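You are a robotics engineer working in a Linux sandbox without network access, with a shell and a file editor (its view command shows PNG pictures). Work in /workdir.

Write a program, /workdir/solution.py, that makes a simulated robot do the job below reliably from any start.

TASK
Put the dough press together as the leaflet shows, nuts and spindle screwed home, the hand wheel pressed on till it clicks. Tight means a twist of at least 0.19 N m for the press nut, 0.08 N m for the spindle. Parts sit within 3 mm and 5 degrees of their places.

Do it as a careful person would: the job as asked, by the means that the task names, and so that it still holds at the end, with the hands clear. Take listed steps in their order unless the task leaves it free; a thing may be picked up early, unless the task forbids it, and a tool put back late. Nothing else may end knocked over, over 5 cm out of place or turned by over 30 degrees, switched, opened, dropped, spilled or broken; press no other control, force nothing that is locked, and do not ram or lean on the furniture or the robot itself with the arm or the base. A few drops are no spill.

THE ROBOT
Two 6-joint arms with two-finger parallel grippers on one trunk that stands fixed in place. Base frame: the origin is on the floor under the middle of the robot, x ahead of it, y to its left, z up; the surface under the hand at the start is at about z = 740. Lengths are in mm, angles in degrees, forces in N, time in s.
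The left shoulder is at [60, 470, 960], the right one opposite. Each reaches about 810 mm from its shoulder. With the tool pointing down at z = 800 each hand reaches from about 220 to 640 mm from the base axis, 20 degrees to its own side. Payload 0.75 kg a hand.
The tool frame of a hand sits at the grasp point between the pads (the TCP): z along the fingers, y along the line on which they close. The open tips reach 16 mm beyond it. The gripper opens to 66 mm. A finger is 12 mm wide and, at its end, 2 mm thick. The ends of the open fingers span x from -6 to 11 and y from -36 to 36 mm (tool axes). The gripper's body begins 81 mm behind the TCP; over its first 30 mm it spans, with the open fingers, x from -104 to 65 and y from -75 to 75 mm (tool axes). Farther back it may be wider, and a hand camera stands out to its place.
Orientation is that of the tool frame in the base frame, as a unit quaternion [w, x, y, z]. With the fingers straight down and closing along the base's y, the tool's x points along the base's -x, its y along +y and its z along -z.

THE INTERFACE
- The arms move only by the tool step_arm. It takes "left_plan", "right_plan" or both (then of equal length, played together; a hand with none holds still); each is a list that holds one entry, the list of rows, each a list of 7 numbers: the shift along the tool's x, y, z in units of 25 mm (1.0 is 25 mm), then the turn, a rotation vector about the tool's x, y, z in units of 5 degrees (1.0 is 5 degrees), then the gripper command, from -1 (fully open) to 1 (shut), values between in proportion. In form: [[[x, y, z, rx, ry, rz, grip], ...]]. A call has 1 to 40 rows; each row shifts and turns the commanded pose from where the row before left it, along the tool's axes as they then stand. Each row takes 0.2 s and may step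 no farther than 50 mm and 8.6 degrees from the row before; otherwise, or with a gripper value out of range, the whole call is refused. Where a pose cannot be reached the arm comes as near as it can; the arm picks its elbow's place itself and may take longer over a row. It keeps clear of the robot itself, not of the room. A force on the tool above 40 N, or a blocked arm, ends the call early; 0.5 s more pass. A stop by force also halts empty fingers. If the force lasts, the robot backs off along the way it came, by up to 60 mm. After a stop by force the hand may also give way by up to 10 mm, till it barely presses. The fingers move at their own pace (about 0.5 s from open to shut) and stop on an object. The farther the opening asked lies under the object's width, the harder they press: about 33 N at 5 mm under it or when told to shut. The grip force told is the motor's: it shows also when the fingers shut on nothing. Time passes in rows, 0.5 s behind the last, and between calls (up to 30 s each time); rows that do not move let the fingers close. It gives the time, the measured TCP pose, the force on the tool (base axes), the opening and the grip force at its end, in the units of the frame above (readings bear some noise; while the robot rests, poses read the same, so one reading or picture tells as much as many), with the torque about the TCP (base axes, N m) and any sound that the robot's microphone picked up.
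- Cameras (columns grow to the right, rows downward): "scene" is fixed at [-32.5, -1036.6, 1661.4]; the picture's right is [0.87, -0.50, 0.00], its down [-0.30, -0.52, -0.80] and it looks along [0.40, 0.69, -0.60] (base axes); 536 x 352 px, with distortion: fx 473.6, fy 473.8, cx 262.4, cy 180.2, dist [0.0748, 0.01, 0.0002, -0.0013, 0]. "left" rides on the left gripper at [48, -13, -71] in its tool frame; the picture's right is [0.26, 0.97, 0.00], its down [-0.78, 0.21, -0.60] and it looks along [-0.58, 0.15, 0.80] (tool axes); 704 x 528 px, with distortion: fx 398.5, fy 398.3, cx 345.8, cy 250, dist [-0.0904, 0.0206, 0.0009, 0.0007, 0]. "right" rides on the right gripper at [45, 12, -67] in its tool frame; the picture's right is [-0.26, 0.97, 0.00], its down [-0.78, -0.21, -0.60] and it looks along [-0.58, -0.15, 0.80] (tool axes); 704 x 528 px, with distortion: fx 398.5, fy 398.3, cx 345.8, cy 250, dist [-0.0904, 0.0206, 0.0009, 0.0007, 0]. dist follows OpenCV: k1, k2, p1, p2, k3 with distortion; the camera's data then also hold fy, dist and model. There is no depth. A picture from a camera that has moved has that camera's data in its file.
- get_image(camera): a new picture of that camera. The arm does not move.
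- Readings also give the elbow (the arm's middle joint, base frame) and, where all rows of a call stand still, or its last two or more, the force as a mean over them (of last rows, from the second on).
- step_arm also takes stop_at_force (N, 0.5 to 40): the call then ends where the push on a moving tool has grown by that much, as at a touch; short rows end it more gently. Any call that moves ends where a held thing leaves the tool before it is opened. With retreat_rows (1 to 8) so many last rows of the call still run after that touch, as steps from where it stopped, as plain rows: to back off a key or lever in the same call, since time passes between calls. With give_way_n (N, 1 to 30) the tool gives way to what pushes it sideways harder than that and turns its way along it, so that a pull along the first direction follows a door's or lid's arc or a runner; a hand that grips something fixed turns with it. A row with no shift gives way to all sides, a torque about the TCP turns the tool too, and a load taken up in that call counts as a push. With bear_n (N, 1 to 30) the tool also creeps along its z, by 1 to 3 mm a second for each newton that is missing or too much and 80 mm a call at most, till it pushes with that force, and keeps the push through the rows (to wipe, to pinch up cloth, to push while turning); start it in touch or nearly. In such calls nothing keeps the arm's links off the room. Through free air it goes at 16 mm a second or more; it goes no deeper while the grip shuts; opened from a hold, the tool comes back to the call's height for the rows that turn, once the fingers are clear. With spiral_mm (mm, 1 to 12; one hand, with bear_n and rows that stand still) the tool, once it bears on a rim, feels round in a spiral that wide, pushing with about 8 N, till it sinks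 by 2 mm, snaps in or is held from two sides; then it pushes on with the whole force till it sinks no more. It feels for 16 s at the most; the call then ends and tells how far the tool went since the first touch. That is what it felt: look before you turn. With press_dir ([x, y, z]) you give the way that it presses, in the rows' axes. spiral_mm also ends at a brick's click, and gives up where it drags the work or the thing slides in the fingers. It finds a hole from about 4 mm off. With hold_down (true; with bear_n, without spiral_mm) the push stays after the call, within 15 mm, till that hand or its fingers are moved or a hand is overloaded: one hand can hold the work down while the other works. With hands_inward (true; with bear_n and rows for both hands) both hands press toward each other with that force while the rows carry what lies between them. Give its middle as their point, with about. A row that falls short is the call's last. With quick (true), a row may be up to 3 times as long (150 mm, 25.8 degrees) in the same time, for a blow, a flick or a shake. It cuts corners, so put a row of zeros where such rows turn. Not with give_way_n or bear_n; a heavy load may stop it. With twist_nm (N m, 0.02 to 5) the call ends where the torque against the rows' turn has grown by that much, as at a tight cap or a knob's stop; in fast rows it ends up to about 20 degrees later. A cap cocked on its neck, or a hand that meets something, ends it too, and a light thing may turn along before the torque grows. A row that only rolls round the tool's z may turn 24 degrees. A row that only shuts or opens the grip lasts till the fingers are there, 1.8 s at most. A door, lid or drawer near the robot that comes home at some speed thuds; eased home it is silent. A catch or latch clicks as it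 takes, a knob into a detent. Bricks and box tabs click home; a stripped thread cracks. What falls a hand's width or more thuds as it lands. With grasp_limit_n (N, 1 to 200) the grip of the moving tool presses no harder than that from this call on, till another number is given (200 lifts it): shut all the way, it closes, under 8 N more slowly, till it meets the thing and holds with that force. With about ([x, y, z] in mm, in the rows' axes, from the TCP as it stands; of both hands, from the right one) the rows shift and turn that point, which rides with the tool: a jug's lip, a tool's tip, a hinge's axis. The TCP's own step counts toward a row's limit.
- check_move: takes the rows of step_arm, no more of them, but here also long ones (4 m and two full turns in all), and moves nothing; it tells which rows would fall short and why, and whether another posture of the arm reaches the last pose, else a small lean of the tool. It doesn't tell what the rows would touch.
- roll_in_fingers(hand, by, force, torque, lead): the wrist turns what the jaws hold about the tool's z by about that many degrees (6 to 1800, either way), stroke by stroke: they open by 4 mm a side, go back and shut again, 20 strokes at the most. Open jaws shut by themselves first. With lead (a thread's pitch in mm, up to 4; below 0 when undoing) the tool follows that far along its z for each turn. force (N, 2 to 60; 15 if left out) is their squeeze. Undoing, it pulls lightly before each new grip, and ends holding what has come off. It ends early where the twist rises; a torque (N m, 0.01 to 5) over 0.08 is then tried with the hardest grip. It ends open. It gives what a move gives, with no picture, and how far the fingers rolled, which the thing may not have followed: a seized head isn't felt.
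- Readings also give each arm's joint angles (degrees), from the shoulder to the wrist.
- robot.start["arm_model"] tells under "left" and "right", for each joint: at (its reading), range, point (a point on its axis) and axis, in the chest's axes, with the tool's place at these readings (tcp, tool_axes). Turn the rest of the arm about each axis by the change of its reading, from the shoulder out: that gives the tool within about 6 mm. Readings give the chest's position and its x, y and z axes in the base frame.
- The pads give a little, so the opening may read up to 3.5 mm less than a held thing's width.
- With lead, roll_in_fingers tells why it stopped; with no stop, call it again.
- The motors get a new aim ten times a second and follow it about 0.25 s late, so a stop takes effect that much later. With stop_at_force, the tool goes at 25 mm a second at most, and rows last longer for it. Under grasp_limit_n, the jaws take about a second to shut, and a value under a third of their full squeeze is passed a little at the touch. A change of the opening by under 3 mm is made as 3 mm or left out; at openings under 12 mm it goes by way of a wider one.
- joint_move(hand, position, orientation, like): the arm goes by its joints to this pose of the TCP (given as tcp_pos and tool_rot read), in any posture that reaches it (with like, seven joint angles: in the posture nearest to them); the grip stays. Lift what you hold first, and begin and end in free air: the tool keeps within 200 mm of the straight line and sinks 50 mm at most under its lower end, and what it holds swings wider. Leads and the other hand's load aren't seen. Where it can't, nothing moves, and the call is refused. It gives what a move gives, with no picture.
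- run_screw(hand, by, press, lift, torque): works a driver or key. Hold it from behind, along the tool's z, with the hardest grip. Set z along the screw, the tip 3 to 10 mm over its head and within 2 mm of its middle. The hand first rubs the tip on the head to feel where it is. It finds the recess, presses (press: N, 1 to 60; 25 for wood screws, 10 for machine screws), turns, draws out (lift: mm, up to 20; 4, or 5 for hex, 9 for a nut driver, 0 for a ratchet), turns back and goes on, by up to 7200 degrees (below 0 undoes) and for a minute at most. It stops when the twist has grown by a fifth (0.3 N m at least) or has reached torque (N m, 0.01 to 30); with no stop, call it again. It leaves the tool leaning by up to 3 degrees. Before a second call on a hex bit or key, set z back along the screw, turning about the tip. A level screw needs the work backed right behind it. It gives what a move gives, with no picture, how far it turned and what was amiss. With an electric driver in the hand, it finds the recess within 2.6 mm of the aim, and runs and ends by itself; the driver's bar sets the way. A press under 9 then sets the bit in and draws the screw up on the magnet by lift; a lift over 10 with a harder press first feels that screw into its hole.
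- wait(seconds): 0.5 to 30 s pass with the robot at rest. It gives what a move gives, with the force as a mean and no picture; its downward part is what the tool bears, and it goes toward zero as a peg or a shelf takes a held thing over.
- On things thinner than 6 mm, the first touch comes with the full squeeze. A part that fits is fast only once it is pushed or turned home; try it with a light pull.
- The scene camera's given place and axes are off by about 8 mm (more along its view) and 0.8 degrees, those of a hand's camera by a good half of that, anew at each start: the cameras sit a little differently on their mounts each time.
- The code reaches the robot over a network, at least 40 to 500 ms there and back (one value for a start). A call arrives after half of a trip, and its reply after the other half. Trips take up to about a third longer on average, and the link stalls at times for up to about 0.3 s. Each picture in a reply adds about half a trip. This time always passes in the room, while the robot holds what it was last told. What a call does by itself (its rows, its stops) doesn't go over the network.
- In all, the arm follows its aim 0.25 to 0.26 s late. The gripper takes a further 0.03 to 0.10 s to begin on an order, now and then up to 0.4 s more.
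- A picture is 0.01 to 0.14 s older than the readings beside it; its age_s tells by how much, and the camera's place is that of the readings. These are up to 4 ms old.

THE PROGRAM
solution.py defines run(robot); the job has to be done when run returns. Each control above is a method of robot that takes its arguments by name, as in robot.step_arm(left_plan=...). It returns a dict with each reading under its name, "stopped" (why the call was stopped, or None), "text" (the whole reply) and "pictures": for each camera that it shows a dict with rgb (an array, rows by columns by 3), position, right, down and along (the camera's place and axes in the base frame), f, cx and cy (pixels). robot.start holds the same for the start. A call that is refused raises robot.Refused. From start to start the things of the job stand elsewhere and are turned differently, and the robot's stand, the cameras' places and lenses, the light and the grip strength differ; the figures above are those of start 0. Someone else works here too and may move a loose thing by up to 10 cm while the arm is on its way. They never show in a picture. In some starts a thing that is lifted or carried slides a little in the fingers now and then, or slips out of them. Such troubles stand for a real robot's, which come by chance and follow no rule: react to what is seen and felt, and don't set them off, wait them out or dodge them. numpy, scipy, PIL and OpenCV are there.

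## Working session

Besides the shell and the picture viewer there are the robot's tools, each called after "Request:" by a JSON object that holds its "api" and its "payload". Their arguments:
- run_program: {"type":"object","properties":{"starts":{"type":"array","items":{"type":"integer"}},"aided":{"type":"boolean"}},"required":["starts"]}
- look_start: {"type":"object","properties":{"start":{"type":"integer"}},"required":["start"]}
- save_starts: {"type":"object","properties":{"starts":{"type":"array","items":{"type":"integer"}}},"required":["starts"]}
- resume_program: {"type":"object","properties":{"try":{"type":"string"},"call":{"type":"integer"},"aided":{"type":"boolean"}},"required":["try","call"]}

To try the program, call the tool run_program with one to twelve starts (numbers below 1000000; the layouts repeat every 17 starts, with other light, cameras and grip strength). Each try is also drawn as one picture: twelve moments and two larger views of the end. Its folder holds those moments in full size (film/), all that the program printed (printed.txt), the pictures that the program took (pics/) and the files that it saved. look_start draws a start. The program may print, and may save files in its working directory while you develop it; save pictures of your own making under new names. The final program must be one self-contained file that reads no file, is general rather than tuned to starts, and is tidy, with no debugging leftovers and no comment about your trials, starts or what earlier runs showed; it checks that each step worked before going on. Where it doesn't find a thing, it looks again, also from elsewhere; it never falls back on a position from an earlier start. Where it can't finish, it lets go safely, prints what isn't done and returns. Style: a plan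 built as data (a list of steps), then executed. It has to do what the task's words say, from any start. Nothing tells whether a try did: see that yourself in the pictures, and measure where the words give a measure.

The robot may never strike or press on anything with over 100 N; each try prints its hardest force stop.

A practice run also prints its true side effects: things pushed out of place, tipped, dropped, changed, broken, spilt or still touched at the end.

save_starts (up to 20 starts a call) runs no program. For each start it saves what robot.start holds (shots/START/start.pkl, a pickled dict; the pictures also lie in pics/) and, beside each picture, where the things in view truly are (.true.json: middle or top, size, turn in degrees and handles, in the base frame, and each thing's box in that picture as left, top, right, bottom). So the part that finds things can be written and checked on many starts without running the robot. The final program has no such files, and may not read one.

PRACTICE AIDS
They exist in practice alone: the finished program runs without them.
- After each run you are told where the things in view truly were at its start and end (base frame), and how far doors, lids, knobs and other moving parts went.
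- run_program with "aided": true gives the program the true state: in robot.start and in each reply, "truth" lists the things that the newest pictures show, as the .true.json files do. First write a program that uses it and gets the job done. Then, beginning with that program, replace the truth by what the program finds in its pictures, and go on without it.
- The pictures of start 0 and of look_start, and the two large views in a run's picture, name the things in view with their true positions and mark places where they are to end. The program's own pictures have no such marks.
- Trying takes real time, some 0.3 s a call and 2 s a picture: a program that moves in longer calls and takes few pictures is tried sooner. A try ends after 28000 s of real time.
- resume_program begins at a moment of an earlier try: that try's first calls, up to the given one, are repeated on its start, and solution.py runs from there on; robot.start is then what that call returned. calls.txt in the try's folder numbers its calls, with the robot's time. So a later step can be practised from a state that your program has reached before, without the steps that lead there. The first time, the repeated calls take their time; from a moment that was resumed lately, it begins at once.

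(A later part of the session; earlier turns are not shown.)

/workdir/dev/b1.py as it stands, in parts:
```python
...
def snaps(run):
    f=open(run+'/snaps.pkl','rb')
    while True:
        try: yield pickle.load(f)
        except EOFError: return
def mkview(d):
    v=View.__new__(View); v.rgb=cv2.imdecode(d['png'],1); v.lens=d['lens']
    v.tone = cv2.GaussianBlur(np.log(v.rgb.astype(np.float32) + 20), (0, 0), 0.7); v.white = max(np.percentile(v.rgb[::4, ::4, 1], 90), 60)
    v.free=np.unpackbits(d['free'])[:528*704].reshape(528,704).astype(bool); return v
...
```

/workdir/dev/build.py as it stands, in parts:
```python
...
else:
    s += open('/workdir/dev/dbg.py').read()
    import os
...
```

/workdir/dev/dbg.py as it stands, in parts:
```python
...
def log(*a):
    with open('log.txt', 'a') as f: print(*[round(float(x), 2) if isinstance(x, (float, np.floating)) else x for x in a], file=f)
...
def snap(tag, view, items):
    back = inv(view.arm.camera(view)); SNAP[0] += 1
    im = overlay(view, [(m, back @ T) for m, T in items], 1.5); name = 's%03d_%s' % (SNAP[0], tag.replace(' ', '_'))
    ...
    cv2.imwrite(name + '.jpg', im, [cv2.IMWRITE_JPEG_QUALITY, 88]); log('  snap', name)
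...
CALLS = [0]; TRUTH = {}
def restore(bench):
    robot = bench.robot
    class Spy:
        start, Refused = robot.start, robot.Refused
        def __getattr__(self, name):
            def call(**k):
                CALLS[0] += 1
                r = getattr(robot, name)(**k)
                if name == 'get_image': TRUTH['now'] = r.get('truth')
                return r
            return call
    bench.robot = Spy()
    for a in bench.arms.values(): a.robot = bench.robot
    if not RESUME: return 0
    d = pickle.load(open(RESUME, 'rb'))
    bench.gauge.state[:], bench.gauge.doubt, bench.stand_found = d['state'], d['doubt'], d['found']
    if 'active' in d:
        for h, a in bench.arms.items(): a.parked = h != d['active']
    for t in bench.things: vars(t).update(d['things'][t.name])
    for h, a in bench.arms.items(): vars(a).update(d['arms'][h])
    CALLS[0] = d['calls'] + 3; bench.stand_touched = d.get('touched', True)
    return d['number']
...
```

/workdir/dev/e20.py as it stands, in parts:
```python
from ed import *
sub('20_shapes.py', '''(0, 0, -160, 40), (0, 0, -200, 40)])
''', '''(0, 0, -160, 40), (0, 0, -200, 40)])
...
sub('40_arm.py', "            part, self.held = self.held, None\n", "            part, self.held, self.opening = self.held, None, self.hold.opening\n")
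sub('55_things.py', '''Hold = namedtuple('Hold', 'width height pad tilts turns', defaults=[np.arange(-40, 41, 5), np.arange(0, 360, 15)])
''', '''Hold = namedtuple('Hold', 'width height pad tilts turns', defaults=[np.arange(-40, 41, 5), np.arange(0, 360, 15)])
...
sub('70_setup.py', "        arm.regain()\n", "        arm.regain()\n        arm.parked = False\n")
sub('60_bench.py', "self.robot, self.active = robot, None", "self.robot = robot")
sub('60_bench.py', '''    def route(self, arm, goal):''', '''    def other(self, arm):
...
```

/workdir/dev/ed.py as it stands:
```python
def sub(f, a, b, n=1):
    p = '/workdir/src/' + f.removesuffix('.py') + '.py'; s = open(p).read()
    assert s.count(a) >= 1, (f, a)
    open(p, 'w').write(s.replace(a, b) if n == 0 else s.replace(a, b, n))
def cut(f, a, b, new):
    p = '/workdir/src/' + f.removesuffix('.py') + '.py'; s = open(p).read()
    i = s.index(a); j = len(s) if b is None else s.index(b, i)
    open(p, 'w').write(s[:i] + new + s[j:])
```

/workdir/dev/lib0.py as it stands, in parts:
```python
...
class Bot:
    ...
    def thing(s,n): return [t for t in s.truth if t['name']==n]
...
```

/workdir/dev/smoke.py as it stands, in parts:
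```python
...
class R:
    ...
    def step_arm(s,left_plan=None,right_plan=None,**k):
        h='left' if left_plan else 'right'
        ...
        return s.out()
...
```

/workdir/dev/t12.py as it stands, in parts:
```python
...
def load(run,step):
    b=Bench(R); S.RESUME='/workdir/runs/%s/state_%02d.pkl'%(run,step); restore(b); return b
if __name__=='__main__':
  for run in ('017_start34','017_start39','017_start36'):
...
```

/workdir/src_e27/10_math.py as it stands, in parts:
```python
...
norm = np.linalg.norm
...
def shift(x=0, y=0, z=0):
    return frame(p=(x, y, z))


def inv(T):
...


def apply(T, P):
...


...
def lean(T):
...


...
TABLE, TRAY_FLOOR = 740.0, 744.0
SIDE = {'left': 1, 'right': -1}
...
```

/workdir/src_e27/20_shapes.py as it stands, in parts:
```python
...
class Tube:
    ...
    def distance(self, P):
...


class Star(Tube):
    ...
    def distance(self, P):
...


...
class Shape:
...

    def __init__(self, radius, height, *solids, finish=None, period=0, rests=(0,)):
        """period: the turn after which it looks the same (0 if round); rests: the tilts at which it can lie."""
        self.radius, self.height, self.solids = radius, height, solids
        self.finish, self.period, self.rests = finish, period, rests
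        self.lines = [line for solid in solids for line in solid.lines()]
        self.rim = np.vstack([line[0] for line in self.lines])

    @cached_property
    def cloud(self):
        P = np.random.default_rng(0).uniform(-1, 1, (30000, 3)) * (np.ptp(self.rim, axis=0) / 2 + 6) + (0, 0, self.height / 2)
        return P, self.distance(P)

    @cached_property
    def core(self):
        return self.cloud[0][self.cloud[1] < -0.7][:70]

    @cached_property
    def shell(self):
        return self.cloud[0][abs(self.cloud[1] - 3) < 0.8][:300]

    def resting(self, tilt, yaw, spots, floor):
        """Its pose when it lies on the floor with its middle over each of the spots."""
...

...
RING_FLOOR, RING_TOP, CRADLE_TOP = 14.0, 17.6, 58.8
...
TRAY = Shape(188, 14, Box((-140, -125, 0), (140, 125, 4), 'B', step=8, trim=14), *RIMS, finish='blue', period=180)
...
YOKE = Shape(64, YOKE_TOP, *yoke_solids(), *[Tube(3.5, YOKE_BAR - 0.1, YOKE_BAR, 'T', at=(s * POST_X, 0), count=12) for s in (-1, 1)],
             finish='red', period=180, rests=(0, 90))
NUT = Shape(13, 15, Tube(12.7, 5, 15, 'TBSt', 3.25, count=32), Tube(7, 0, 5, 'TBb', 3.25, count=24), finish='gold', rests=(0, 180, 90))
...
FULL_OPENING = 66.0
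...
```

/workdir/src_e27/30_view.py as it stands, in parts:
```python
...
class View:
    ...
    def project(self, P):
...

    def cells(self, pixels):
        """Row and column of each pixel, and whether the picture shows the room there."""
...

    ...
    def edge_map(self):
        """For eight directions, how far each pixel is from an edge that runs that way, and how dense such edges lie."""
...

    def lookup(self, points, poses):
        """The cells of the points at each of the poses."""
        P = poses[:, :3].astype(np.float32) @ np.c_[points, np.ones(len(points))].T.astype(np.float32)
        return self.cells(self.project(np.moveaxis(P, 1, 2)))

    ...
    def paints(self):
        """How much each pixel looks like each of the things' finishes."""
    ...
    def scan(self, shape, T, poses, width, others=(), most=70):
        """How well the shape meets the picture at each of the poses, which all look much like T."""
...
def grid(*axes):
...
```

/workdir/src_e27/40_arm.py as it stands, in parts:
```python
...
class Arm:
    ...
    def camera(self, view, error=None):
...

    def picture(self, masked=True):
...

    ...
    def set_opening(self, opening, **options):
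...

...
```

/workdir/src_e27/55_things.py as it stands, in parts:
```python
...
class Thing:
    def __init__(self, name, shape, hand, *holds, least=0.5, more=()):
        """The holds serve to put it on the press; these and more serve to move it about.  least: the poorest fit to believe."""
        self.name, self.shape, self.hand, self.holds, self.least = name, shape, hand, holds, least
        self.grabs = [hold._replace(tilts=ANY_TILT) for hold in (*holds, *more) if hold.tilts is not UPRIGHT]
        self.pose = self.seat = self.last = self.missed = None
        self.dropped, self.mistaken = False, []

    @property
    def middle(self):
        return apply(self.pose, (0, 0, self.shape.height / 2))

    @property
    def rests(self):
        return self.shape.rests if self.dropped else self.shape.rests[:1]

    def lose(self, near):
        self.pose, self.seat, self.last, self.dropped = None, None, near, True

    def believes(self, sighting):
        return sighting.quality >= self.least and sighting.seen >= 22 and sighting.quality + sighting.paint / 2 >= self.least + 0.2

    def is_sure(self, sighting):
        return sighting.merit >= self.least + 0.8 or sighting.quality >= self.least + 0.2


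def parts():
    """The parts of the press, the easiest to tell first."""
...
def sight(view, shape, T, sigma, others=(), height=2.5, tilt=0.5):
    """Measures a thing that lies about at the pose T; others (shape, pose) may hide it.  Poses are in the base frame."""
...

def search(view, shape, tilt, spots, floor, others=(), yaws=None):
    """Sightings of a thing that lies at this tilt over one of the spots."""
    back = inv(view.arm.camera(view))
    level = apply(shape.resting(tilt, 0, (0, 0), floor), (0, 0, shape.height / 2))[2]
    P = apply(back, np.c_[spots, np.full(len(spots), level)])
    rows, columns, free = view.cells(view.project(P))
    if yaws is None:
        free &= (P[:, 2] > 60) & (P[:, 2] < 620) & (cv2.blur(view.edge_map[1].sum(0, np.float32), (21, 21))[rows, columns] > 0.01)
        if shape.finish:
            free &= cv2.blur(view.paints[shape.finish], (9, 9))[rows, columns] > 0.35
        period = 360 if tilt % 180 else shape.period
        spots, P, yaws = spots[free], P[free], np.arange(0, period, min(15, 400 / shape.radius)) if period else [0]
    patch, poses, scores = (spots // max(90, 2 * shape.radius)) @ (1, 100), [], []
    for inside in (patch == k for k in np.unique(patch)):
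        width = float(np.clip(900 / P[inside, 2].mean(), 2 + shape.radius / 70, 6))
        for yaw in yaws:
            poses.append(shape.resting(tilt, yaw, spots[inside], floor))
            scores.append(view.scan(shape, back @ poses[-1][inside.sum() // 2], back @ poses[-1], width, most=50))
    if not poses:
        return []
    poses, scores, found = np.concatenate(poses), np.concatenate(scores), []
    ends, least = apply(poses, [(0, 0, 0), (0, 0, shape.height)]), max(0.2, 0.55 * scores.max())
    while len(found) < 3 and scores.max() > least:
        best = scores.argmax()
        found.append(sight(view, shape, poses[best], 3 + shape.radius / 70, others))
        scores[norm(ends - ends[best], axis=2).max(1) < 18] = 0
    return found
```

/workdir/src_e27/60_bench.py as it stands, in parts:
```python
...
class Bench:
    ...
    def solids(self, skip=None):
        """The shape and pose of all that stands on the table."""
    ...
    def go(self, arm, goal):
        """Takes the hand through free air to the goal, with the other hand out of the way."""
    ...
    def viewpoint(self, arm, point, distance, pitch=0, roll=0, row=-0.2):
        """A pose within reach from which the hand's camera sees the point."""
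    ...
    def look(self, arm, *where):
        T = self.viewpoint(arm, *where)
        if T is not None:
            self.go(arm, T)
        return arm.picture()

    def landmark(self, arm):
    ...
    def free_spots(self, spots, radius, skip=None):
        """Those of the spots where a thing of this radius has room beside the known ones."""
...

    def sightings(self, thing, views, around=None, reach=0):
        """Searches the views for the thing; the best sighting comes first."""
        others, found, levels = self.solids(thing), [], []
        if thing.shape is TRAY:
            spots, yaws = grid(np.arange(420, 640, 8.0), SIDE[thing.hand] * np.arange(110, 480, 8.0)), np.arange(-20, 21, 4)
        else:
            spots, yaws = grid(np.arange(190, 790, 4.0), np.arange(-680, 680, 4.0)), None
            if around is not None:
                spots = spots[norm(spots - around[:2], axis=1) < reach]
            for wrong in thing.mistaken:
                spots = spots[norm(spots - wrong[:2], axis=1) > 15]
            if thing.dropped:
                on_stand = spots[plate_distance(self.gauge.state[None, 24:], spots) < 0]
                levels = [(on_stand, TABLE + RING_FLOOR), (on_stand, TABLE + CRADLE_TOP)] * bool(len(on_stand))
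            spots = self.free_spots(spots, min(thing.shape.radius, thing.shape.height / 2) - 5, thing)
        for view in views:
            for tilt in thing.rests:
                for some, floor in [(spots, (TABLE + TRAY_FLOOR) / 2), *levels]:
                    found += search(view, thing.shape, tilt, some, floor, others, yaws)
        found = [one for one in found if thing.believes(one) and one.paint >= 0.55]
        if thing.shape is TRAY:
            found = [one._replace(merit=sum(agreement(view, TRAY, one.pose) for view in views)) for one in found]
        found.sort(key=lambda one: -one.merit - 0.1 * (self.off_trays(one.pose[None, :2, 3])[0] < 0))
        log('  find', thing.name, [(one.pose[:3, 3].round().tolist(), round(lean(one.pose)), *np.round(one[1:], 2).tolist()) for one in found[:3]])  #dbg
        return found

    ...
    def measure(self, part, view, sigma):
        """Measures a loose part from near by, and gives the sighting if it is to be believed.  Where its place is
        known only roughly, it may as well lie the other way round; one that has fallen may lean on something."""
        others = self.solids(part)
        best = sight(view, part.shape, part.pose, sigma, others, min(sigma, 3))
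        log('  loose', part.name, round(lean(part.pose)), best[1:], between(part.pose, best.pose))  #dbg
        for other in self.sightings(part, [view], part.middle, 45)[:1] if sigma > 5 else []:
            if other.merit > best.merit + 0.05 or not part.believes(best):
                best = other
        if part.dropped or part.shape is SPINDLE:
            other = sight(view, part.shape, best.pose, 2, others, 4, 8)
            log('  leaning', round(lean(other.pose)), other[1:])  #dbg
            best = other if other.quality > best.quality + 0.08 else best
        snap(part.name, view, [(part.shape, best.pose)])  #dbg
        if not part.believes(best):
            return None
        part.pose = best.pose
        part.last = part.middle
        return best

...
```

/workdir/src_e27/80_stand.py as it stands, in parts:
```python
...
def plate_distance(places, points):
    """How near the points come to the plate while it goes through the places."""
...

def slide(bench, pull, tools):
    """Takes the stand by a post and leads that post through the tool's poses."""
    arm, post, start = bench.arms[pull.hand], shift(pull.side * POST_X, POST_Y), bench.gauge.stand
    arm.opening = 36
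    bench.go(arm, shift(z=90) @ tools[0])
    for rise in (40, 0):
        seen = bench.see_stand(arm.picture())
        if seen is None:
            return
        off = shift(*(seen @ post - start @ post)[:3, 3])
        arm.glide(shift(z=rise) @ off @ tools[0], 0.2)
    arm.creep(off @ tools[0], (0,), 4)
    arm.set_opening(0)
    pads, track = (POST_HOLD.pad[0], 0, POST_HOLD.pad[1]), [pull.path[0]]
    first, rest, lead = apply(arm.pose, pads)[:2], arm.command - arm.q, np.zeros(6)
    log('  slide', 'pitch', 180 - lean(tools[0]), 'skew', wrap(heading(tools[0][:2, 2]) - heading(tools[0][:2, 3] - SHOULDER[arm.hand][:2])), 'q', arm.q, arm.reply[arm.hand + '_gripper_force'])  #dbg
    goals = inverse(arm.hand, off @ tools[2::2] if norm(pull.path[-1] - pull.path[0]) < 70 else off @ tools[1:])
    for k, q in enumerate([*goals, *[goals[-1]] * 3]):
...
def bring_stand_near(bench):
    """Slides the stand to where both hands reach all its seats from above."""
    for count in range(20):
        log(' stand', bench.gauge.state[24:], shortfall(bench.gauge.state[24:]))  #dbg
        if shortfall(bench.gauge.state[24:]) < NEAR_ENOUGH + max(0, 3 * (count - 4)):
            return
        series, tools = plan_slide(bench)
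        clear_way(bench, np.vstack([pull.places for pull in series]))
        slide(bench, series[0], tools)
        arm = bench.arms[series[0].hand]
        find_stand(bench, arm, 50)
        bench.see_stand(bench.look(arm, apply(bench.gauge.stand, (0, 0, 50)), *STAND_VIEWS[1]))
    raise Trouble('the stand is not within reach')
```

```bash
cd /workdir/dev && python - <<'E'
from ed import *
cut('55_things.py',"def search(view",None,'''def search(view, shape, tilts, spots, floor, sway, others=(), yaws=None):
    """Sightings of a thing that lies over one of the spots at one of the tilts, give or take sway."""
    back, poses, scores, found = inv(view.arm.camera(view)), [], [], []
    for tilt in tilts:
        level = apply(shape.resting(tilt, 0, (0, 0), floor), (0, 0, shape.height / 2))[2]
        P, turns = apply(back, np.c_[spots, np.full(len(spots), level)]), yaws
        rows, columns, free = view.cells(view.project(P))
        if yaws is None:
            free &= (P[:, 2] > 60) & (P[:, 2] < 620) & (view.busy[rows, columns] > 0.01)
            if shape.finish:
                free &= cv2.blur(view.paints[shape.finish], (9, 9))[rows, columns] > 0.35
            period = 360 if tilt % 180 else shape.period
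            turns = np.arange(0, period, max(min(15, 400 / shape.radius), 2.5 * sway)) if period else [0]
        patch = np.where(free | (yaws is not None), (spots // max(90, 2 * shape.radius)) @ (1, 100), np.nan)
        for inside in (patch == k for k in np.unique(patch[~np.isnan(patch)])):
            width = float(np.clip(900 / P[inside, 2].mean(), 2 + shape.radius / 70, 6))
            for yaw in turns:
                poses.append(shape.resting(tilt, yaw, spots[inside], floor))
                scores.append(view.scan(shape, back @ poses[-1][inside.sum() // 2], back @ poses[-1], width, most=50))
    if not poses:
        return []
    poses, scores = np.concatenate(poses), np.concatenate(scores)
    ends, least = apply(poses, [(0, 0, 0), (0, 0, shape.height)]), max(0.2, 0.55 * scores.max())
    while len(found) < 3 and scores.max() > least:
        best = scores.argmax()
        one = sight(view, shape, poses[best], 3 + shape.radius / 70, others, 2.5 + sway / 4, sway)
        found.append(one._replace(merit=one.merit - sway / 100))
        scores[norm(ends - ends[best], axis=2).max(1) < 18] = 0
    return found
''')
sub('30_view.py','''    def lookup(self''','''    @cached_property
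    def busy(self):
        return cv2.blur(self.edge_map[1].sum(0, np.float32), (21, 21))

    def lookup(self''')
cut('60_bench.py',"    def sightings(self","        if thing.shape is TRAY:\n            found = [one._replace",'''    def lies(self, part, spots):
        """How a part may lie over the spots.  One that has fallen may also be on the stand, or lean on something."""
        sizes, floor = (part.shape.radius, part.shape.height / 2), (TABLE + TRAY_FLOOR) / 2
        free = self.free_spots(spots, min(sizes) - 5, part)
        if not part.dropped:
            return [(part.shape.rests[:1], free, floor, 0.5)]
        on_stand = spots[plate_distance(self.gauge.state[None, 24:], spots) < 0]
        P = np.c_[spots, np.full(len(spots), TRAY_FLOOR + 6)]
        room = np.min([shape.distance(apply(inv(pose), P)) for shape, pose in self.solids(part)], 0)
        return [*[([tilt], free, floor, 0.5) for tilt in part.shape.rests],
                *[(part.shape.rests, on_stand, TABLE + level, 3) for level in (RING_FLOOR, CRADLE_TOP)],
                (range(12, 180, 13), spots[(room > -15) & (room < max(sizes) + 5)], floor, 8)]

    def sightings(self, thing, views, around=None, reach=0):
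        """Searches the views for the thing; the best sighting comes first."""
        if thing.shape is TRAY:
            spots = grid(np.arange(420, 640, 8.0), SIDE[thing.hand] * np.arange(110, 480, 8.0))
            lies, yaws = [([0], spots, TABLE + 2, 0.5)], np.arange(-20, 21, 4)
        else:
            spots = grid(np.arange(190, 790, 4.0), np.arange(-680, 680, 4.0))
            if around is not None:
                spots = spots[norm(spots - around[:2], axis=1) < reach]
            for wrong in thing.mistaken:
                spots = spots[norm(spots - wrong[:2], axis=1) > 15]
            lies, yaws = self.lies(thing, spots), None
        found = [one for view in views for lie in lies for one in search(view, thing.shape, *lie, self.solids(thing), yaws)
                 if thing.believes(one) and one.paint >= 0.55]
''')
sub('55_things.py','''    @property
    def rests(self):
        return self.shape.rests if self.dropped else self.shape.rests[:1]

''','')
sub('20_shapes.py',"finish='red', period=180, rests=(0, 90))","finish='red', period=180, rests=(0, 180, 90))")
sub('60_bench.py','''        T = self.viewpoint(arm, *where)
        if T is not None:
            self.go(arm, T)
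        return arm.picture()
''','''        """A picture from a viewpoint; empty fingers open wide for it."""
        opening, arm.opening = arm.opening, arm.opening if arm.held else FULL_OPENING
        T = self.viewpoint(arm, *where)
        wide, arm.opening = arm.opening, opening
        if T is not None:
            self.go(arm, T)
            if arm.opening != wide:
                arm.set_opening(wide)
        return arm.picture()
''')
sub('80_stand.py','''def slide(bench, pull, tools):
    """Takes the stand by a post and leads that post through the tool's poses."""''','''def slide(bench, pull, tools, sure):
    """Takes the stand by a post and leads that post through the tool's poses.  sure: it was seen just now to stand still."""''')
sub('80_stand.py','''        if seen is None:
            return
        off = shift(*(seen @ post - start @ post)[:3, 3])''','''        if seen is None and not sure:
            return
        off = shift(*((bench.gauge.stand if seen is None else seen) @ post - start @ post)[:3, 3])''')
sub('80_stand.py','''    for count in range(20):
''','''    last = np.zeros(2)
    for count in range(20):
''')
sub('80_stand.py','''        slide(bench, series[0], tools)
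''','''        still, last = norm(bench.gauge.state[24:26] - last) < 8, bench.gauge.state[24:26].copy()
        slide(bench, series[0], tools, still)
''')
E
grep -n "\.rests" ../src/*.py | cut -c1-140; cat ../src/70_setup.py; cd .. && python dev/build.py && python dev/smoke.py 2>&1 | tail -2 | cut -c1-100
```

```text
../src/20_shapes.py:126:        self.finish, self.period, self.rests = finish, period, rests
../src/60_bench.py:161:            return [(part.shape.rests[:1], free, floor, 0.5)]
../src/60_bench.py:165:        return [*[([tilt], free, floor, 0.5) for tilt in part.shape.rests],
../src/60_bench.py:166:                *[(part.shape.rests, on_stand, TABLE + level, 3) for level in (RING_FLOOR, CRADLE_TOP)],
../src/75_carry.py:103:    for tilt in arm.held.shape.rests:
../src/75_carry.py:117:    rests = part.shape.rests


# ---------------------------------------------------------------- getting to know the arms and the bench

def check_cameras(bench):
    """Raises both hands and learns from the fingers how each camera sits."""
    for hand, arm in bench.arms.items():
        arm.regain()
        arm.parked = False
        arm.glide(shift(z=max(0, 1000 - arm.pose[2, 3])) @ arm.pose, 0.8)
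        for y in (370, 300, 440):
            arm.follow(np.linspace(arm.aim, inverse(hand, pointing(hand, (400, SIDE[hand] * y, 1050), 50)), 20)[1:])
            views = []
            for opening in (25, 45, FULL_OPENING):
                arm.set_opening(opening)
                views.append((arm.picture(masked=False), arm.gap))
            if bench.gauge.see_fingers(arm, views):
                break
        else:
            raise Trouble('the %s camera does not show the fingers' % hand)
        bench.park(arm)


def find_stand(bench, arm, reach=None):
    """Searches for the stand from several sides: within reach of where it was, then all over the table."""
    for middle, reach in [(bench.gauge.state[24:26].copy(), reach)] * bool(reach) + [(np.array([480.0, 0]), 220)]:
        for aside, roll in (((0, 0), 0), ((0, 90), 0), ((0, -90), 0), ((-110, 0), 40), ((90, 0), -40)):
            view = bench.look(arm, (*(middle + aside), TABLE + 40), 420, 10, roll, -0.18)
            if bench.gauge.find_stand(view, *bench.landmark(arm), middle, reach):
                bench.stand_found, bench.stand_touched = True, False
                return
    raise Trouble('the stand is nowhere to be seen')


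def refind_stand(bench, arm):
    """Finds the stand again after it was touched."""
    if bench.see_stand(bench.look(arm, apply(bench.gauge.stand, (0, 0, 70)), *STAND_VIEWS[0])) is None:
        find_stand(bench, arm, 66)
    bench.see_stand(bench.look(arm, apply(bench.gauge.stand, (0, 0, 70)), *STAND_VIEWS[1]))


def study_stand(bench, arm):
    """Looks at the stand from four sides, which also tells the arm's errors."""
    for _ in range(3):
        if not bench.stand_found:
            find_stand(bench, arm)
        middle = apply(bench.gauge.stand, (0, 0, 50))
        if sum(bench.see_stand(bench.look(arm, middle, *way)) is not None for way in STAND_VIEWS) >= 3:
            return
        bench.stand_found = False
    raise Trouble('the stand cannot be made out')


def survey(bench, hand):
    """Finds the stand, the tray and the parts on one hand's side."""
    arm, tray = bench.arms[hand], bench.trays[hand == 'right']
    study_stand(bench, arm)
    views = [bench.look(arm, (x, SIDE[hand] * y, TABLE + 10), distance, pitch, 0, -0.12) for (x, y), distance, pitch in LOOKOUTS[::-1]]
    for view in views:
        bench.see_stand(view)
    bench.find(tray, views[1:])
    middle = np.array([480, SIDE[hand] * 280]) if tray.pose is None else tray.middle
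    for thing in bench.things[2:]:
        if thing.hand == hand:
            bench.find(thing, views, middle, 120 if thing is bench.socket else 340)
    for view in views[1::3]: snap('survey', view, bench.solids())  #dbg
2110 lines
Trying to check the hand cameras: the left camera does not show the fingers
Not done: check the hand cameras; look over the left side; look over the right side; slide the stand
```

```bash
cd /workdir/dev && cat > t22.py <<'E'
from t12 import *
from b1 import snaps, mkview
class FA:
    def __init__(s,c): s.c=c
    def camera(s,v): return s.c
def view_of(d):
    v=mkview(d); v.arm=FA(d['camera']); return v
if __name__=='__main__':
    run,step,name=sys.argv[1:4]; b=load(run,int(step)); p=b.parts[name.replace('_',' ')]; p.dropped=True; p.pose=None
    S.log=lambda *a: None
    for d in snaps('/workdir/runs/'+run):
        if any(k in d['name'] for k in sys.argv[4:]):
            v=view_of(d); t=time.process_time()
            f=b.sightings(p,[v])
            print(d['name'],'%.1fs'%(time.process_time()-t),[(apply(o.pose,(0,0,p.shape.height/2)).round().tolist(),round(lean(o.pose)),*np.round(o[1:],2).tolist()) for o in f[:3]])
E
python t22.py 022_start53 9 piston s037 s038 s047 s051 s052 s053 s054 s055 s057 s058
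```

```text
s037_lookout 12.2s [([434.0, 246.0, 758.0], 104, 0.72, 0.71, 1.35, 67.89), ([434.0, 247.0, 759.0], 105, 0.75, 0.72, 1.31, 68.07), ([432.0, 262.0, 777.0], 21, 0.52, 0.71, 1.05, 79.55)]
s038_piston 7.1s [([435.0, 249.0, 760.0], 104, 0.75, 0.87, 1.61, 41.75), ([434.0, 250.0, 761.0], 101, 0.79, 0.87, 1.58, 40.88), ([436.0, 249.0, 759.0], 104, 0.67, 0.87, 1.53, 41.66)]
s047_lookout 13.7s [([345.0, -41.0, 832.0], 0, 0.51, 0.85, 0.88, 35.12)]
s051_lookout 12.0s [([417.0, 239.0, 780.0], 11, 0.56, 0.96, 1.24, 73.02), ([429.0, 232.0, 772.0], 141, 0.54, 0.81, 1.1, 67.18)]
s052_piston 7.1s [([296.0, 41.0, 761.0], 97, 0.53, 0.88, 1.17, 39.15), ([306.0, 53.0, 768.0], 104, 0.58, 0.89, 1.17, 37.0)]
s053_lookout 8.9s [([443.0, 234.0, 757.0], 104, 0.56, 0.96, 1.26, 59.05)]
s054_piston 5.8s [([431.0, 239.0, 783.0], 19, 0.68, 0.92, 1.4, 104.74), ([431.0, 239.0, 783.0], 20, 0.68, 0.9, 1.36, 107.69)]
s055_lookout 10.7s [([430.0, 240.0, 783.0], 20, 0.73, 0.96, 1.51, 80.58), ([442.0, 245.0, 757.0], 104, 0.57, 0.96, 1.3, 64.87), ([358.0, 53.0, 769.0], 102, 0.54, 0.93, 1.17, 70.92)]
s057_lookout 9.1s [([531.0, -613.0, 757.0], 104, 0.58, 0.74, 1.2, 37.78), ([462.0, -615.0, 757.0], 104, 0.5, 0.9, 1.06, 69.58)]
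s058_piston 1.2s []
```

```bash
cd /workdir/dev && cat build.py && python - <<'E'
from ed import *
sub('60_bench.py',"(range(12, 180, 13), spots[","(range(15, 170, 15 if len(spots) < 1000 else 30), spots[")
p='/workdir/dev/dbg.py'; s=open(p).read()
s=s.replace('''                r = getattr(robot, name)(**k)
''','''                r = name == 'step_arm' and INJECT and inject(bench, robot, k) or getattr(robot, name)(**k)
''')
s=s.replace('''def restore(bench):''','''INJECT = 0; DROPS = Counter(); DICE = []
def inject(bench, robot, k):
    if not DICE: DICE.append(np.random.default_rng(INJECT * 1000 + int(''.join(c for c in os.getcwd().split('start')[-1].split('_')[0] if c.isdigit()) or 0)))
    key = [x for x in k if x.endswith('_plan')][0]; arm = bench.arms[key[:-5]]; rows = np.array(k[key][0]); dice = DICE[0]
    if not arm.held or len(k) > 1 or DROPS[arm.held.name] >= 2 or arm.opening: return None
    far = norm(rows[:, :3], axis=1) * 25
    if far.sum() < 3 or dice.random() > 1.02 - np.exp(-far.sum() / 450): return None
    i = dice.choice(len(rows), p=(far + 1) / (far + 1).sum()); rows = rows[:i + 2]
    rows[i:, 6] = max(-1, 1 - 2 * (arm.gap + 12) / FULL_OPENING)
    robot.step_arm(**{key: [rows.tolist() + [[0] * 6 + [rows[-1, 6]]]]})
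    r = robot.step_arm(**{key: [[[0] * 6 + [1]] * 3]}); DROPS[arm.held.name] += 1
    log('  INJECTED', arm.held.name, r[arm.hand + '_tcp_pos'], r[arm.hand + '_finger_gap'])
    return dict(r, stopped='injected')
def truly(part):
    name = {'barrel': 'press barrel', 'first nut': 'press nut', 'second nut': 'press nut'}.get(part.name, part.name)
    return [(t['centre'], t.get('yaw')) for t in TRUTH.get('now') or [] if t['name'] == name]
def restore(bench):''')
open(p,'w').write(s)
sub('60_bench.py',"        snap(part.name, view, [(part.shape, best.pose)])  #dbg\n","        snap(part.name, view, [(part.shape, best.pose)])  #dbg\n        if part.dropped: log('  measured', part.name, apply(best.pose, (0, 0, part.shape.height / 2)), round(lean(best.pose)), best[1:], 'truly', truly(part))  #dbg\n")
p='/workdir/dev/build.py'; s=open(p).read(); print(s.count('STOP'))
E
```

```text
import glob, sys, re
mode = sys.argv[1] if len(sys.argv) > 1 else 'dev'
s = ''.join(open(f).read() for f in sorted(glob.glob('/workdir/src/*.py')))
if mode == 'final':
    s = ''.join(l for l in s.splitlines(True) if not l.rstrip().endswith('#dbg'))
else:
    s += open('/workdir/dev/dbg.py').read()
    import os
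    s += '\nSTOP = %s\n' % os.environ.get('STOP', 99)
    if mode != 'dev':
        d = glob.glob('/workdir/runs/%s*' % mode)[0]
        s += '\nRESUME = %r\n' % ('%s/state_%02d.pkl' % (d, int(sys.argv[2])))
        import pickle; print(d, 'calls', pickle.load(open('%s/state_%02d.pkl' % (d, int(sys.argv[2])), 'rb'))['calls'])
compile(s, 'solution.py', 'exec')
open('/workdir/solution.py', 'w').write(s)
print(len(s.splitlines()), 'lines')
2
```

```bash
cd /workdir && python - <<'E'
p='/workdir/dev/build.py'; s=open(p).read()
s=s.replace("""% os.environ.get('STOP', 99)
""","""% os.environ.get('STOP', 99)
    s += 'INJECT = %s\\n' % os.environ.get('INJECT', 0)
""")
open(p,'w').write(s)
E
INJECT=1 python dev/build.py && python dev/smoke.py 2>&1 | tail -2 | cut -c1-100
```

```text
2128 lines
Trying to check the hand cameras: the left camera does not show the fingers
Not done: check the hand cameras; look over the left side; look over the right side; slide the stand
```

Request:
{"api": "run_program", "payload": {"starts": [52,57,58,60,61,62], "aided": true}}

```text
start 52: the program ran to its end; ended at 1106 s after 517 calls; force stops 0; side effects: none; picture: runs/023_start52/film.png
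truly, at the start (base frame, mm): press stand middle [557.0, -123.0, 823.0], turned -170.0 degrees; ribbon die middle [484.0, 176.0, 752.0], turned -179.0 degrees; noodle die middle [455.0, 79.0, 752.0], turned 140.0 degrees; press barrel middle [576.0, 197.0, 773.0], turned -31.0 degrees; piston middle [480.0, 242.0, 776.0], turned 71.0 degrees; yoke middle [629.0, -451.0, 754.0], turned 165.0 degrees; press nut middle [488.0, -371.0, 751.0], turned 66.0 degrees; press nut middle [482.0, -244.0, 747.0], turned 178.0 degrees; spindle middle [572.0, -387.0, 754.0], turned -128.0 degrees; hand wheel middle [489.0, -462.0, 752.0], turned -163.0 degrees; yoke tray middle [560.0, -385.0, 752.0], turned -91.0 degrees; barrel tray middle [555.0, 157.0, 747.0], turned -90.0 degrees
truly, at the end (base frame, mm): press stand middle [315.0, -7.0, 823.0], turned 106.0 degrees; ribbon die middle [356.0, 4.0, 762.0], turned -76.0 degrees; noodle die middle [287.0, -16.0, 803.0], turned 141.0 degrees; press barrel middle [286.0, -15.0, 835.0], turned -61.0 degrees; piston middle [286.0, -16.0, 843.0], turned 12.0 degrees; yoke middle [364.0, -91.0, 752.0], turned -145.0 degrees; press nut middle [488.0, -371.0, 751.0], turned 66.0 degrees; press nut middle [519.0, -309.0, 751.0], turned -77.0 degrees; spindle middle [570.0, -385.0, 754.0], turned 177.0 degrees; hand wheel middle [489.0, -462.0, 752.0], turned -163.0 degrees; teal t-shirt middle [516.0, 445.0, 775.0], its own corners (two of the hem, then the upper outer ends) [[582.0, 441.0, 741.0], [524.0, 440.0, 741.0], [482.0, 539.0, 741.0], [571.0, 367.0, 746.0]], the middle of its top edge [429.0, 446.0, 748.0], 19% lying open; yoke tray middle [560.0, -385.0, 752.0], turned -91.0 degrees
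Trying to lay the noodle die in the cradle: the noodle die slipped out of the fingers
Trying to lay the ribbon die in its ring: the ribbon die slipped out of the fingers
Trying to set the barrel on the die: the barrel slipped out of the fingers
Trying to set the barrel on the die: the barrel slipped out of the fingers
Trying to put the piston in the barrel: the piston slipped out of the fingers
Trying to put the piston in the barrel: the piston slipped out of the fingers
Trying to put the yoke on the studs: the yoke slipped out of the fingers
Trying to put the yoke on the studs: the yoke slipped out of the fingers
Trying to put the yoke on the studs: no hand can get at the yoke
Trying to put the yoke on the studs: no hand can get at the yoke
Trying to put the yoke on the studs: no hand can get at the yoke
Not done: put the yoke on the studs; screw the first nut home; screw the second nut home; screw the spindle home; press the hand wheel on

start 57: the program ran to its end; ended at 1903 s after 707 calls; force stops 0; side effects: none; picture: runs/023_start57/film.png
truly, at the start (base frame, mm): press stand middle [528.0, -21.0, 823.0], turned -107.0 degrees; ribbon die middle [413.0, 307.0, 752.0], turned 153.0 degrees; noodle die middle [458.0, 222.0, 752.0], turned -39.0 degrees; press barrel middle [553.0, 363.0, 773.0], turned 14.0 degrees; piston middle [573.0, 189.0, 776.0], turned 14.0 degrees; yoke middle [580.0, -290.0, 754.0], turned -90.0 degrees; press nut middle [323.0, -135.0, 747.0], turned 44.0 degrees; press nut middle [440.0, -187.0, 751.0], turned -96.0 degrees; spindle middle [471.0, -255.0, 754.0], turned -146.0 degrees; hand wheel middle [491.0, -348.0, 752.0], turned -3.0 degrees; barrel tray middle [512.0, 269.0, 747.0], turned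 -93.0 degrees; yoke tray middle [510.0, -290.0, 752.0], turned -90.0 degrees
truly, at the end (base frame, mm): press stand middle [294.0, 2.0, 823.0], turned -178.0 degrees; ribbon die middle [293.0, 44.0, 762.0], turned -179.0 degrees; noodle die middle [296.0, -27.0, 803.0], turned 72.0 degrees; press barrel middle [311.0, -14.0, 835.0], turned 5.0 degrees; piston middle [308.0, -17.0, 843.0], turned -12.0 degrees; yoke middle [580.0, -290.0, 754.0], turned -90.0 degrees; press nut middle [323.0, -135.0, 747.0], turned 44.0 degrees; press nut middle [440.0, -187.0, 751.0], turned -96.0 degrees; spindle middle [471.0, -255.0, 754.0], turned -146.0 degrees; hand wheel middle [491.0, -348.0, 752.0], turned -3.0 degrees; teal t-shirt middle [466.0, 545.0, 775.0], its own corners (two of the hem, then the upper outer ends) [[532.0, 541.0, 741.0], [474.0, 540.0, 741.0], [431.0, 640.0, 741.0], [521.0, 467.0, 746.0]], the middle of its top edge [379.0, 546.0, 748.0], 19% lying open; blue tea towel middle [490.0, -626.0, 761.0], its own corners [[480.0, -572.0, 741.0], [561.0, -721.0, 741.0], [509.0, -716.0, 757.0], [394.0, -517.0, 741.0]], 23% lying open; yoke tray middle [510.0, -290.0, 752.0], turned -90.0 degrees; barrel tray middle [512.0, 268.0, 747.0], turned -93.0 degrees; orange dish cloth middle [235.0, -721.0, 752.0], its own corners [[193.0, -702.0, 741.0], [156.0, -744.0, 740.0], [329.0, -819.0, 741.0], [309.0, -644.0, 741.0]], 46% lying open
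Trying to lay the noodle die in the cradle: the noodle die slipped out of the fingers
Trying to lay the noodle die in the cradle: the noodle die slipped out of the fingers
Trying to lay the ribbon die in its ring: the ribbon die slipped out of the fingers
Trying to lay the ribbon die in its ring: the ribbon die is not at its place
Trying to set the barrel on the die: the barrel slipped out of the fingers
Trying to set the barrel on the die: the barrel slipped out of the fingers
Trying to put the piston in the barrel: the piston slipped out of the fingers
Trying to put the piston in the barrel: the piston slipped out of the fingers
Trying to put the piston in the barrel: the piston is nowhere to be seen
Trying to set the barrel on the die: no hand can get at the barrel
Trying to set the barrel on the die: no hand can get at the barrel
Trying to set the barrel on the die: no hand can get at the barrel
Not done: set the barrel on the die; put the piston in the barrel; put the yoke on the studs; screw the first nut home; screw the second nut home; screw the spindle home; press the hand wheel on

start 58: the program ran to its end; ended at 1141 s after 458 calls; force stops 0; side effects: none; picture: runs/023_start58/film.png
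truly, at the start (base frame, mm): press stand middle [406.0, 27.0, 823.0], turned -73.0 degrees; ribbon die middle [461.0, 357.0, 752.0], turned 140.0 degrees; noodle die middle [402.0, 201.0, 752.0], turned 95.0 degrees; press barrel middle [582.0, 354.0, 773.0], turned -121.0 degrees; piston middle [532.0, 220.0, 776.0], turned 108.0 degrees; yoke middle [572.0, -345.0, 754.0], turned -125.0 degrees; press nut middle [323.0, -125.0, 747.0], turned -73.0 degrees; press nut middle [334.0, -187.0, 747.0], turned 32.0 degrees; spindle middle [394.0, -385.0, 754.0], turned 1.0 degrees; hand wheel middle [481.0, -194.0, 752.0], turned -171.0 degrees; yoke tray middle [510.0, -290.0, 752.0], turned -90.0 degrees; barrel tray middle [510.0, 270.0, 747.0], turned -90.0 degrees
truly, at the end (base frame, mm): press stand middle [277.0, 39.0, 823.0], turned -173.0 degrees; ribbon die middle [271.0, 81.0, 762.0], turned 8.0 degrees; noodle die middle [281.0, 9.0, 803.0], turned 34.0 degrees; press barrel middle [341.0, -109.0, 766.0], turned -142.0 degrees; piston middle [531.0, 221.0, 776.0], turned 107.0 degrees; yoke middle [572.0, -345.0, 754.0], turned -125.0 degrees; press nut middle [421.0, -247.0, 751.0], turned -104.0 degrees; press nut middle [334.0, -187.0, 747.0], turned 32.0 degrees; spindle middle [394.0, -385.0, 754.0], turned 0.0 degrees; hand wheel middle [481.0, -194.0, 752.0], turned -171.0 degrees; teal t-shirt middle [466.0, 545.0, 775.0], its own corners (two of the hem, then the upper outer ends) [[532.0, 541.0, 741.0], [474.0, 540.0, 741.0], [432.0, 639.0, 741.0], [521.0, 467.0, 746.0]], the middle of its top edge [379.0, 546.0, 748.0], 19% lying open; yoke tray middle [510.0, -290.0, 752.0], turned -90.0 degrees; blue tea towel middle [490.0, -627.0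, 761.0], its own corners [[480.0, -572.0, 741.0], [561.0, -721.0, 741.0], [509.0, -717.0, 757.0], [394.0, -517.0, 741.0]], 23% lying open; barrel tray middle [509.0, 271.0, 747.0], turned -91.0 degrees; orange dish cloth middle [235.0, -721.0, 752.0], its own corners [[193.0, -702.0, 741.0], [155.0, -744.0, 740.0], [328.0, -819.0, 741.0], [309.0, -644.0, 741.0]], 46% lying open
Trying to lay the noodle die in the cradle: the noodle die slipped out of the fingers
Trying to lay the noodle die in the cradle: the noodle die slipped out of the fingers
Trying to lay the noodle die in the cradle: the noodle die slipped out of the fingers
Trying to lay the ribbon die in its ring: the ribbon die slipped out of the fingers
Trying to lay the ribbon die in its ring: the ribbon die slipped out of the fingers
Trying to set the barrel on the die: the barrel slipped out of the fingers
Trying to set the barrel on the die: the barrel slipped out of the fingers
Trying to set the barrel on the die: the barrel slipped out of the fingers
Trying to set the barrel on the die: no hand can get at the barrel
Trying to set the barrel on the die: no hand can get at the barrel
Not done: set the barrel on the die; put the piston in the barrel; put the yoke on the studs; screw the first nut home; screw the second nut home; screw the spindle home; press the hand wheel on

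start 60: the program ran to its end; ended at 617 s after 323 calls; force stops 0; side effects: none; picture: runs/023_start60/film.png
truly, at the start (base frame, mm): press stand middle [533.0, 4.0, 823.0], turned -85.0 degrees; ribbon die middle [478.0, 379.0, 752.0], turned -170.0 degrees; noodle die middle [441.0, 252.0, 752.0], turned 141.0 degrees; press barrel middle [567.0, 298.0, 773.0], turned 101.0 degrees; piston middle [549.0, 369.0, 776.0], turned 6.0 degrees; yoke middle [634.0, -344.0, 754.0], turned 32.0 degrees; press nut middle [445.0, -187.0, 751.0], turned -8.0 degrees; press nut middle [438.0, -272.0, 751.0], turned 165.0 degrees; spindle middle [640.0, -243.0, 754.0], turned 55.0 degrees; hand wheel middle [493.0, -386.0, 752.0], turned -168.0 degrees; barrel tray middle [548.0, 280.0, 747.0], turned -95.0 degrees; teal t-shirt middle [516.0, 545.0, 775.0], its own corners (two of the hem, then the upper outer ends) [[582.0, 541.0, 741.0], [524.0, 540.0, 741.0], [482.0, 639.0, 741.0], [571.0, 467.0, 746.0]], the middle of its top edge [429.0, 546.0, 748.0], 19% lying open
truly, at the end (base frame, mm): press stand middle [350.0, 18.0, 823.0], turned 159.0 degrees; ribbon die middle [364.0, 57.0, 762.0], turned -21.0 degrees; noodle die middle [339.0, -9.0, 803.0], turned 162.0 degrees; press barrel middle [339.0, -9.0, 835.0], turned 64.0 degrees; piston middle [340.0, -9.0, 843.0], turned -46.0 degrees; yoke middle [630.0, -341.0, 754.0], turned 28.0 degrees; press nut middle [445.0, -187.0, 751.0], turned -8.0 degrees; press nut middle [438.0, -272.0, 751.0], turned 165.0 degrees; spindle middle [642.0, -244.0, 754.0], turned -1.0 degrees; hand wheel middle [493.0, -386.0, 752.0], turned -168.0 degrees; teal t-shirt middle [516.0,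 545.0, 775.0], its own corners (two of the hem, then the upper outer ends) [[582.0, 541.0, 741.0], [524.0, 540.0, 741.0], [482.0, 639.0, 741.0], [571.0, 467.0, 746.0]], the middle of its top edge [429.0, 546.0, 748.0], 19% lying open; yoke tray middle [560.0, -290.0, 752.0], turned -90.0 degrees; barrel tray middle [548.0, 280.0, 747.0], turned -95.0 degrees; blue tea towel middle [540.0, -627.0, 761.0], its own corners [[530.0, -572.0, 741.0], [611.0, -721.0, 741.0], [559.0, -717.0, 757.0], [444.0, -517.0, 741.0]], 23% lying open; orange dish cloth middle [285.0, -721.0, 752.0], its own corners [[243.0, -702.0, 741.0], [205.0, -744.0, 740.0], [378.0, -819.0, 741.0], [359.0, -644.0, 741.0]], 46% lying open
Trying to lay the noodle die in the cradle: the noodle die slipped out of the fingers
Trying to lay the noodle die in the cradle: the noodle die slipped out of the fingers
Trying to put the yoke on the studs: the yoke slipped out of the fingers
Trying to put the yoke on the studs: no hand can get at the yoke
Trying to put the yoke on the studs: no hand can get at the yoke
Trying to put the yoke on the studs: no hand can get at the yoke
Trying to put the yoke on the studs: no hand can get at the yoke
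Not done: put the yoke on the studs; screw the first nut home; screw the second nut home; screw the spindle home; press the hand wheel on

start 61: the program ran to its end; ended at 1838 s after 797 calls; force stops 0; side effects: none; picture: runs/023_start61/film.png
truly, at the start (base frame, mm): press stand middle [487.0, -21.0, 823.0], turned -92.0 degrees; ribbon die middle [438.0, 270.0, 752.0], turned -96.0 degrees; noodle die middle [421.0, 194.0, 752.0], turned 50.0 degrees; press barrel middle [573.0, 214.0, 773.0], turned 98.0 degrees; piston middle [536.0, 116.0, 776.0], turned 76.0 degrees; yoke middle [586.0, -349.0, 754.0], turned -89.0 degrees; press nut middle [338.0, -177.0, 747.0], turned 24.0 degrees; press nut middle [269.0, -202.0, 747.0], turned -9.0 degrees; spindle middle [643.0, -405.0, 754.0], turned -80.0 degrees; hand wheel middle [476.0, -448.0, 752.0], turned -122.0 degrees; barrel tray middle [502.0, 213.0, 747.0], turned -96.0 degrees; yoke tray middle [516.0, -351.0, 752.0], turned -89.0 degrees
truly, at the end (base frame, mm): press stand middle [353.0, 13.0, 823.0], turned 152.0 degrees; ribbon die middle [374.0, 50.0, 762.0], turned -31.0 degrees; noodle die middle [340.0, -14.0, 803.0], turned -10.0 degrees; press barrel middle [339.0, -14.0, 835.0], turned 55.0 degrees; piston middle [539.0, 119.0, 776.0], turned 74.0 degrees; yoke middle [586.0, -349.0, 754.0], turned -89.0 degrees; press nut middle [338.0, -177.0, 747.0], turned 24.0 degrees; press nut middle [269.0, -202.0, 747.0], turned -9.0 degrees; spindle middle [643.0, -405.0, 754.0], turned -80.0 degrees; hand wheel middle [476.0, -448.0, 752.0], turned -122.0 degrees; teal t-shirt middle [466.0, 495.0, 775.0], its own corners (two of the hem, then the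 upper outer ends) [[532.0, 491.0, 741.0], [474.0, 490.0, 741.0], [432.0, 589.0, 741.0], [521.0, 417.0, 746.0]], the middle of its top edge [379.0, 496.0, 748.0], 19% lying open; yoke tray middle [516.0, -351.0, 752.0], turned -89.0 degrees; blue tea towel middle [490.0, -677.0, 761.0], its own corners [[480.0, -622.0, 741.0], [561.0, -771.0, 741.0], [509.0, -767.0, 757.0], [394.0, -567.0, 741.0]], 23% lying open; barrel tray middle [508.0, 216.0, 747.0], turned -98.0 degrees; orange dish cloth middle [235.0, -771.0, 752.0], its own corners [[193.0, -752.0, 741.0], [155.0, -794.0, 740.0], [328.0, -869.0, 741.0], [309.0, -694.0, 741.0]], 46% lying open
Trying to lay the noodle die in the cradle: the noodle die slipped out of the fingers
Trying to lay the noodle die in the cradle: the noodle die slipped out of the fingers
Trying to lay the ribbon die in its ring: the ribbon die slipped out of the fingers
Trying to lay the ribbon die in its ring: the ribbon die slipped out of the fingers
Trying to set the barrel on the die: the barrel slipped out of the fingers
Trying to set the barrel on the die: the barrel slipped out of the fingers
Trying to lay the noodle die in the cradle: the noodle die is nowhere to be seen
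Trying to lay the noodle die in the cradle: the noodle die is nowhere to be seen
Trying to lay the noodle die in the cradle: the noodle die is nowhere to be seen
Not done: lay the noodle die in the cradle; set the barrel on the die; put the piston in the barrel; put the yoke on the studs; screw the first nut home; screw the second nut home; screw the spindle home; press the hand wheel on

start 62: the program ran to its end; ended at 1736 s after 872 calls; force stops 0; side effects: none; picture: runs/023_start62/film.png
truly, at the start (base frame, mm): press stand middle [500.0, 56.0, 823.0], turned -75.0 degrees; ribbon die middle [436.0, 357.0, 752.0], turned 49.0 degrees; noodle die middle [427.0, 252.0, 752.0], turned 146.0 degrees; press barrel middle [536.0, 393.0, 773.0], turned -79.0 degrees; piston middle [584.0, 326.0, 776.0], turned -40.0 degrees; yoke middle [567.0, -257.0, 754.0], turned -89.0 degrees; press nut middle [394.0, -93.0, 747.0], turned 125.0 degrees; press nut middle [374.0, -233.0, 751.0], turned 125.0 degrees; spindle middle [497.0, -265.0, 754.0], turned 180.0 degrees; hand wheel middle [437.0, -312.0, 752.0], turned 42.0 degrees; barrel tray middle [496.0, 334.0, 747.0], turned -79.0 degrees; yoke tray middle [497.0, -257.0, 752.0], turned -89.0 degrees
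truly, at the end (base frame, mm): press stand middle [320.0, 20.0, 823.0], turned 155.0 degrees; ribbon die middle [338.0, 58.0, 762.0], turned -26.0 degrees; noodle die middle [308.0, -7.0, 803.0], turned -177.0 degrees; press barrel middle [308.0, -8.0, 835.0], turned -156.0 degrees; piston middle [309.0, -8.0, 843.0], turned -78.0 degrees; yoke middle [309.0, -7.0, 892.0], turned -25.0 degrees; press nut middle [262.0, 13.0, 901.0], turned -28.0 degrees; spindle middle [495.0, -270.0, 754.0], turned -142.0 degrees; hand wheel middle [436.0, -315.0, 752.0], turned 43.0 degrees; teal t-shirt middle [466.0, 595.0, 775.0], its own corners (two of the hem, then the upper outer ends) [[532.0, 591.0, 741.0], [474.0, 590.0, 741.0], [432.0, 689.0, 741.0], [521.0, 517.0, 746.0]], the middle of its top edge [379.0, 596.0, 748.0], 19% lying open; barrel tray middle [497.0, 333.0, 747.0], turned -79.0 degrees; blue tea towel middle [490.0, -577.0, 761.0], its own corners [[480.0, -522.0, 741.0], [561.0, -671.0, 741.0], [509.0, -667.0, 757.0], [394.0, -467.0, 741.0]], 23% lying open; orange dish cloth middle [235.0, -671.0, 752.0], its own corners [[193.0, -652.0, 741.0], [155.0, -694.0, 740.0], [328.0, -769.0, 741.0], [309.0, -594.0, 741.0]], 46% lying open; yoke tray middle [496.0, -261.0, 752.0], turned -89.0 degrees
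Trying to slide the stand within reach: the second nut slipped out of the fingers
Trying to lay the noodle die in the cradle: the noodle die slipped out of the fingers
Trying to lay the noodle die in the cradle: the noodle die slipped out of the fingers
Trying to lay the noodle die in the cradle: the noodle die slipped out of the fingers
Trying to lay the ribbon die in its ring: the ribbon die slipped out of the fingers
Trying to lay the ribbon die in its ring: the ribbon die slipped out of the fingers
Trying to set the barrel on the die: the barrel slipped out of the fingers
Trying to set the barrel on the die: the barrel slipped out of the fingers
Trying to put the piston in the barrel: the piston slipped out of the fingers
Trying to put the piston in the barrel: the piston slipped out of the fingers
Trying to screw the first nut home: the first nut slipped out of the fingers
Trying to screw the second nut home: the second nut is nowhere to be seen
Trying to screw the second nut home: the second nut is nowhere to be seen
Trying to screw the second nut home: the second nut is nowhere to be seen
Trying to screw the second nut home: the second nut is nowhere to be seen
Trying to screw the second nut home: the second nut is nowhere to be seen
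Not done: screw the second nut home; screw the spindle home; press the hand wheel on
```

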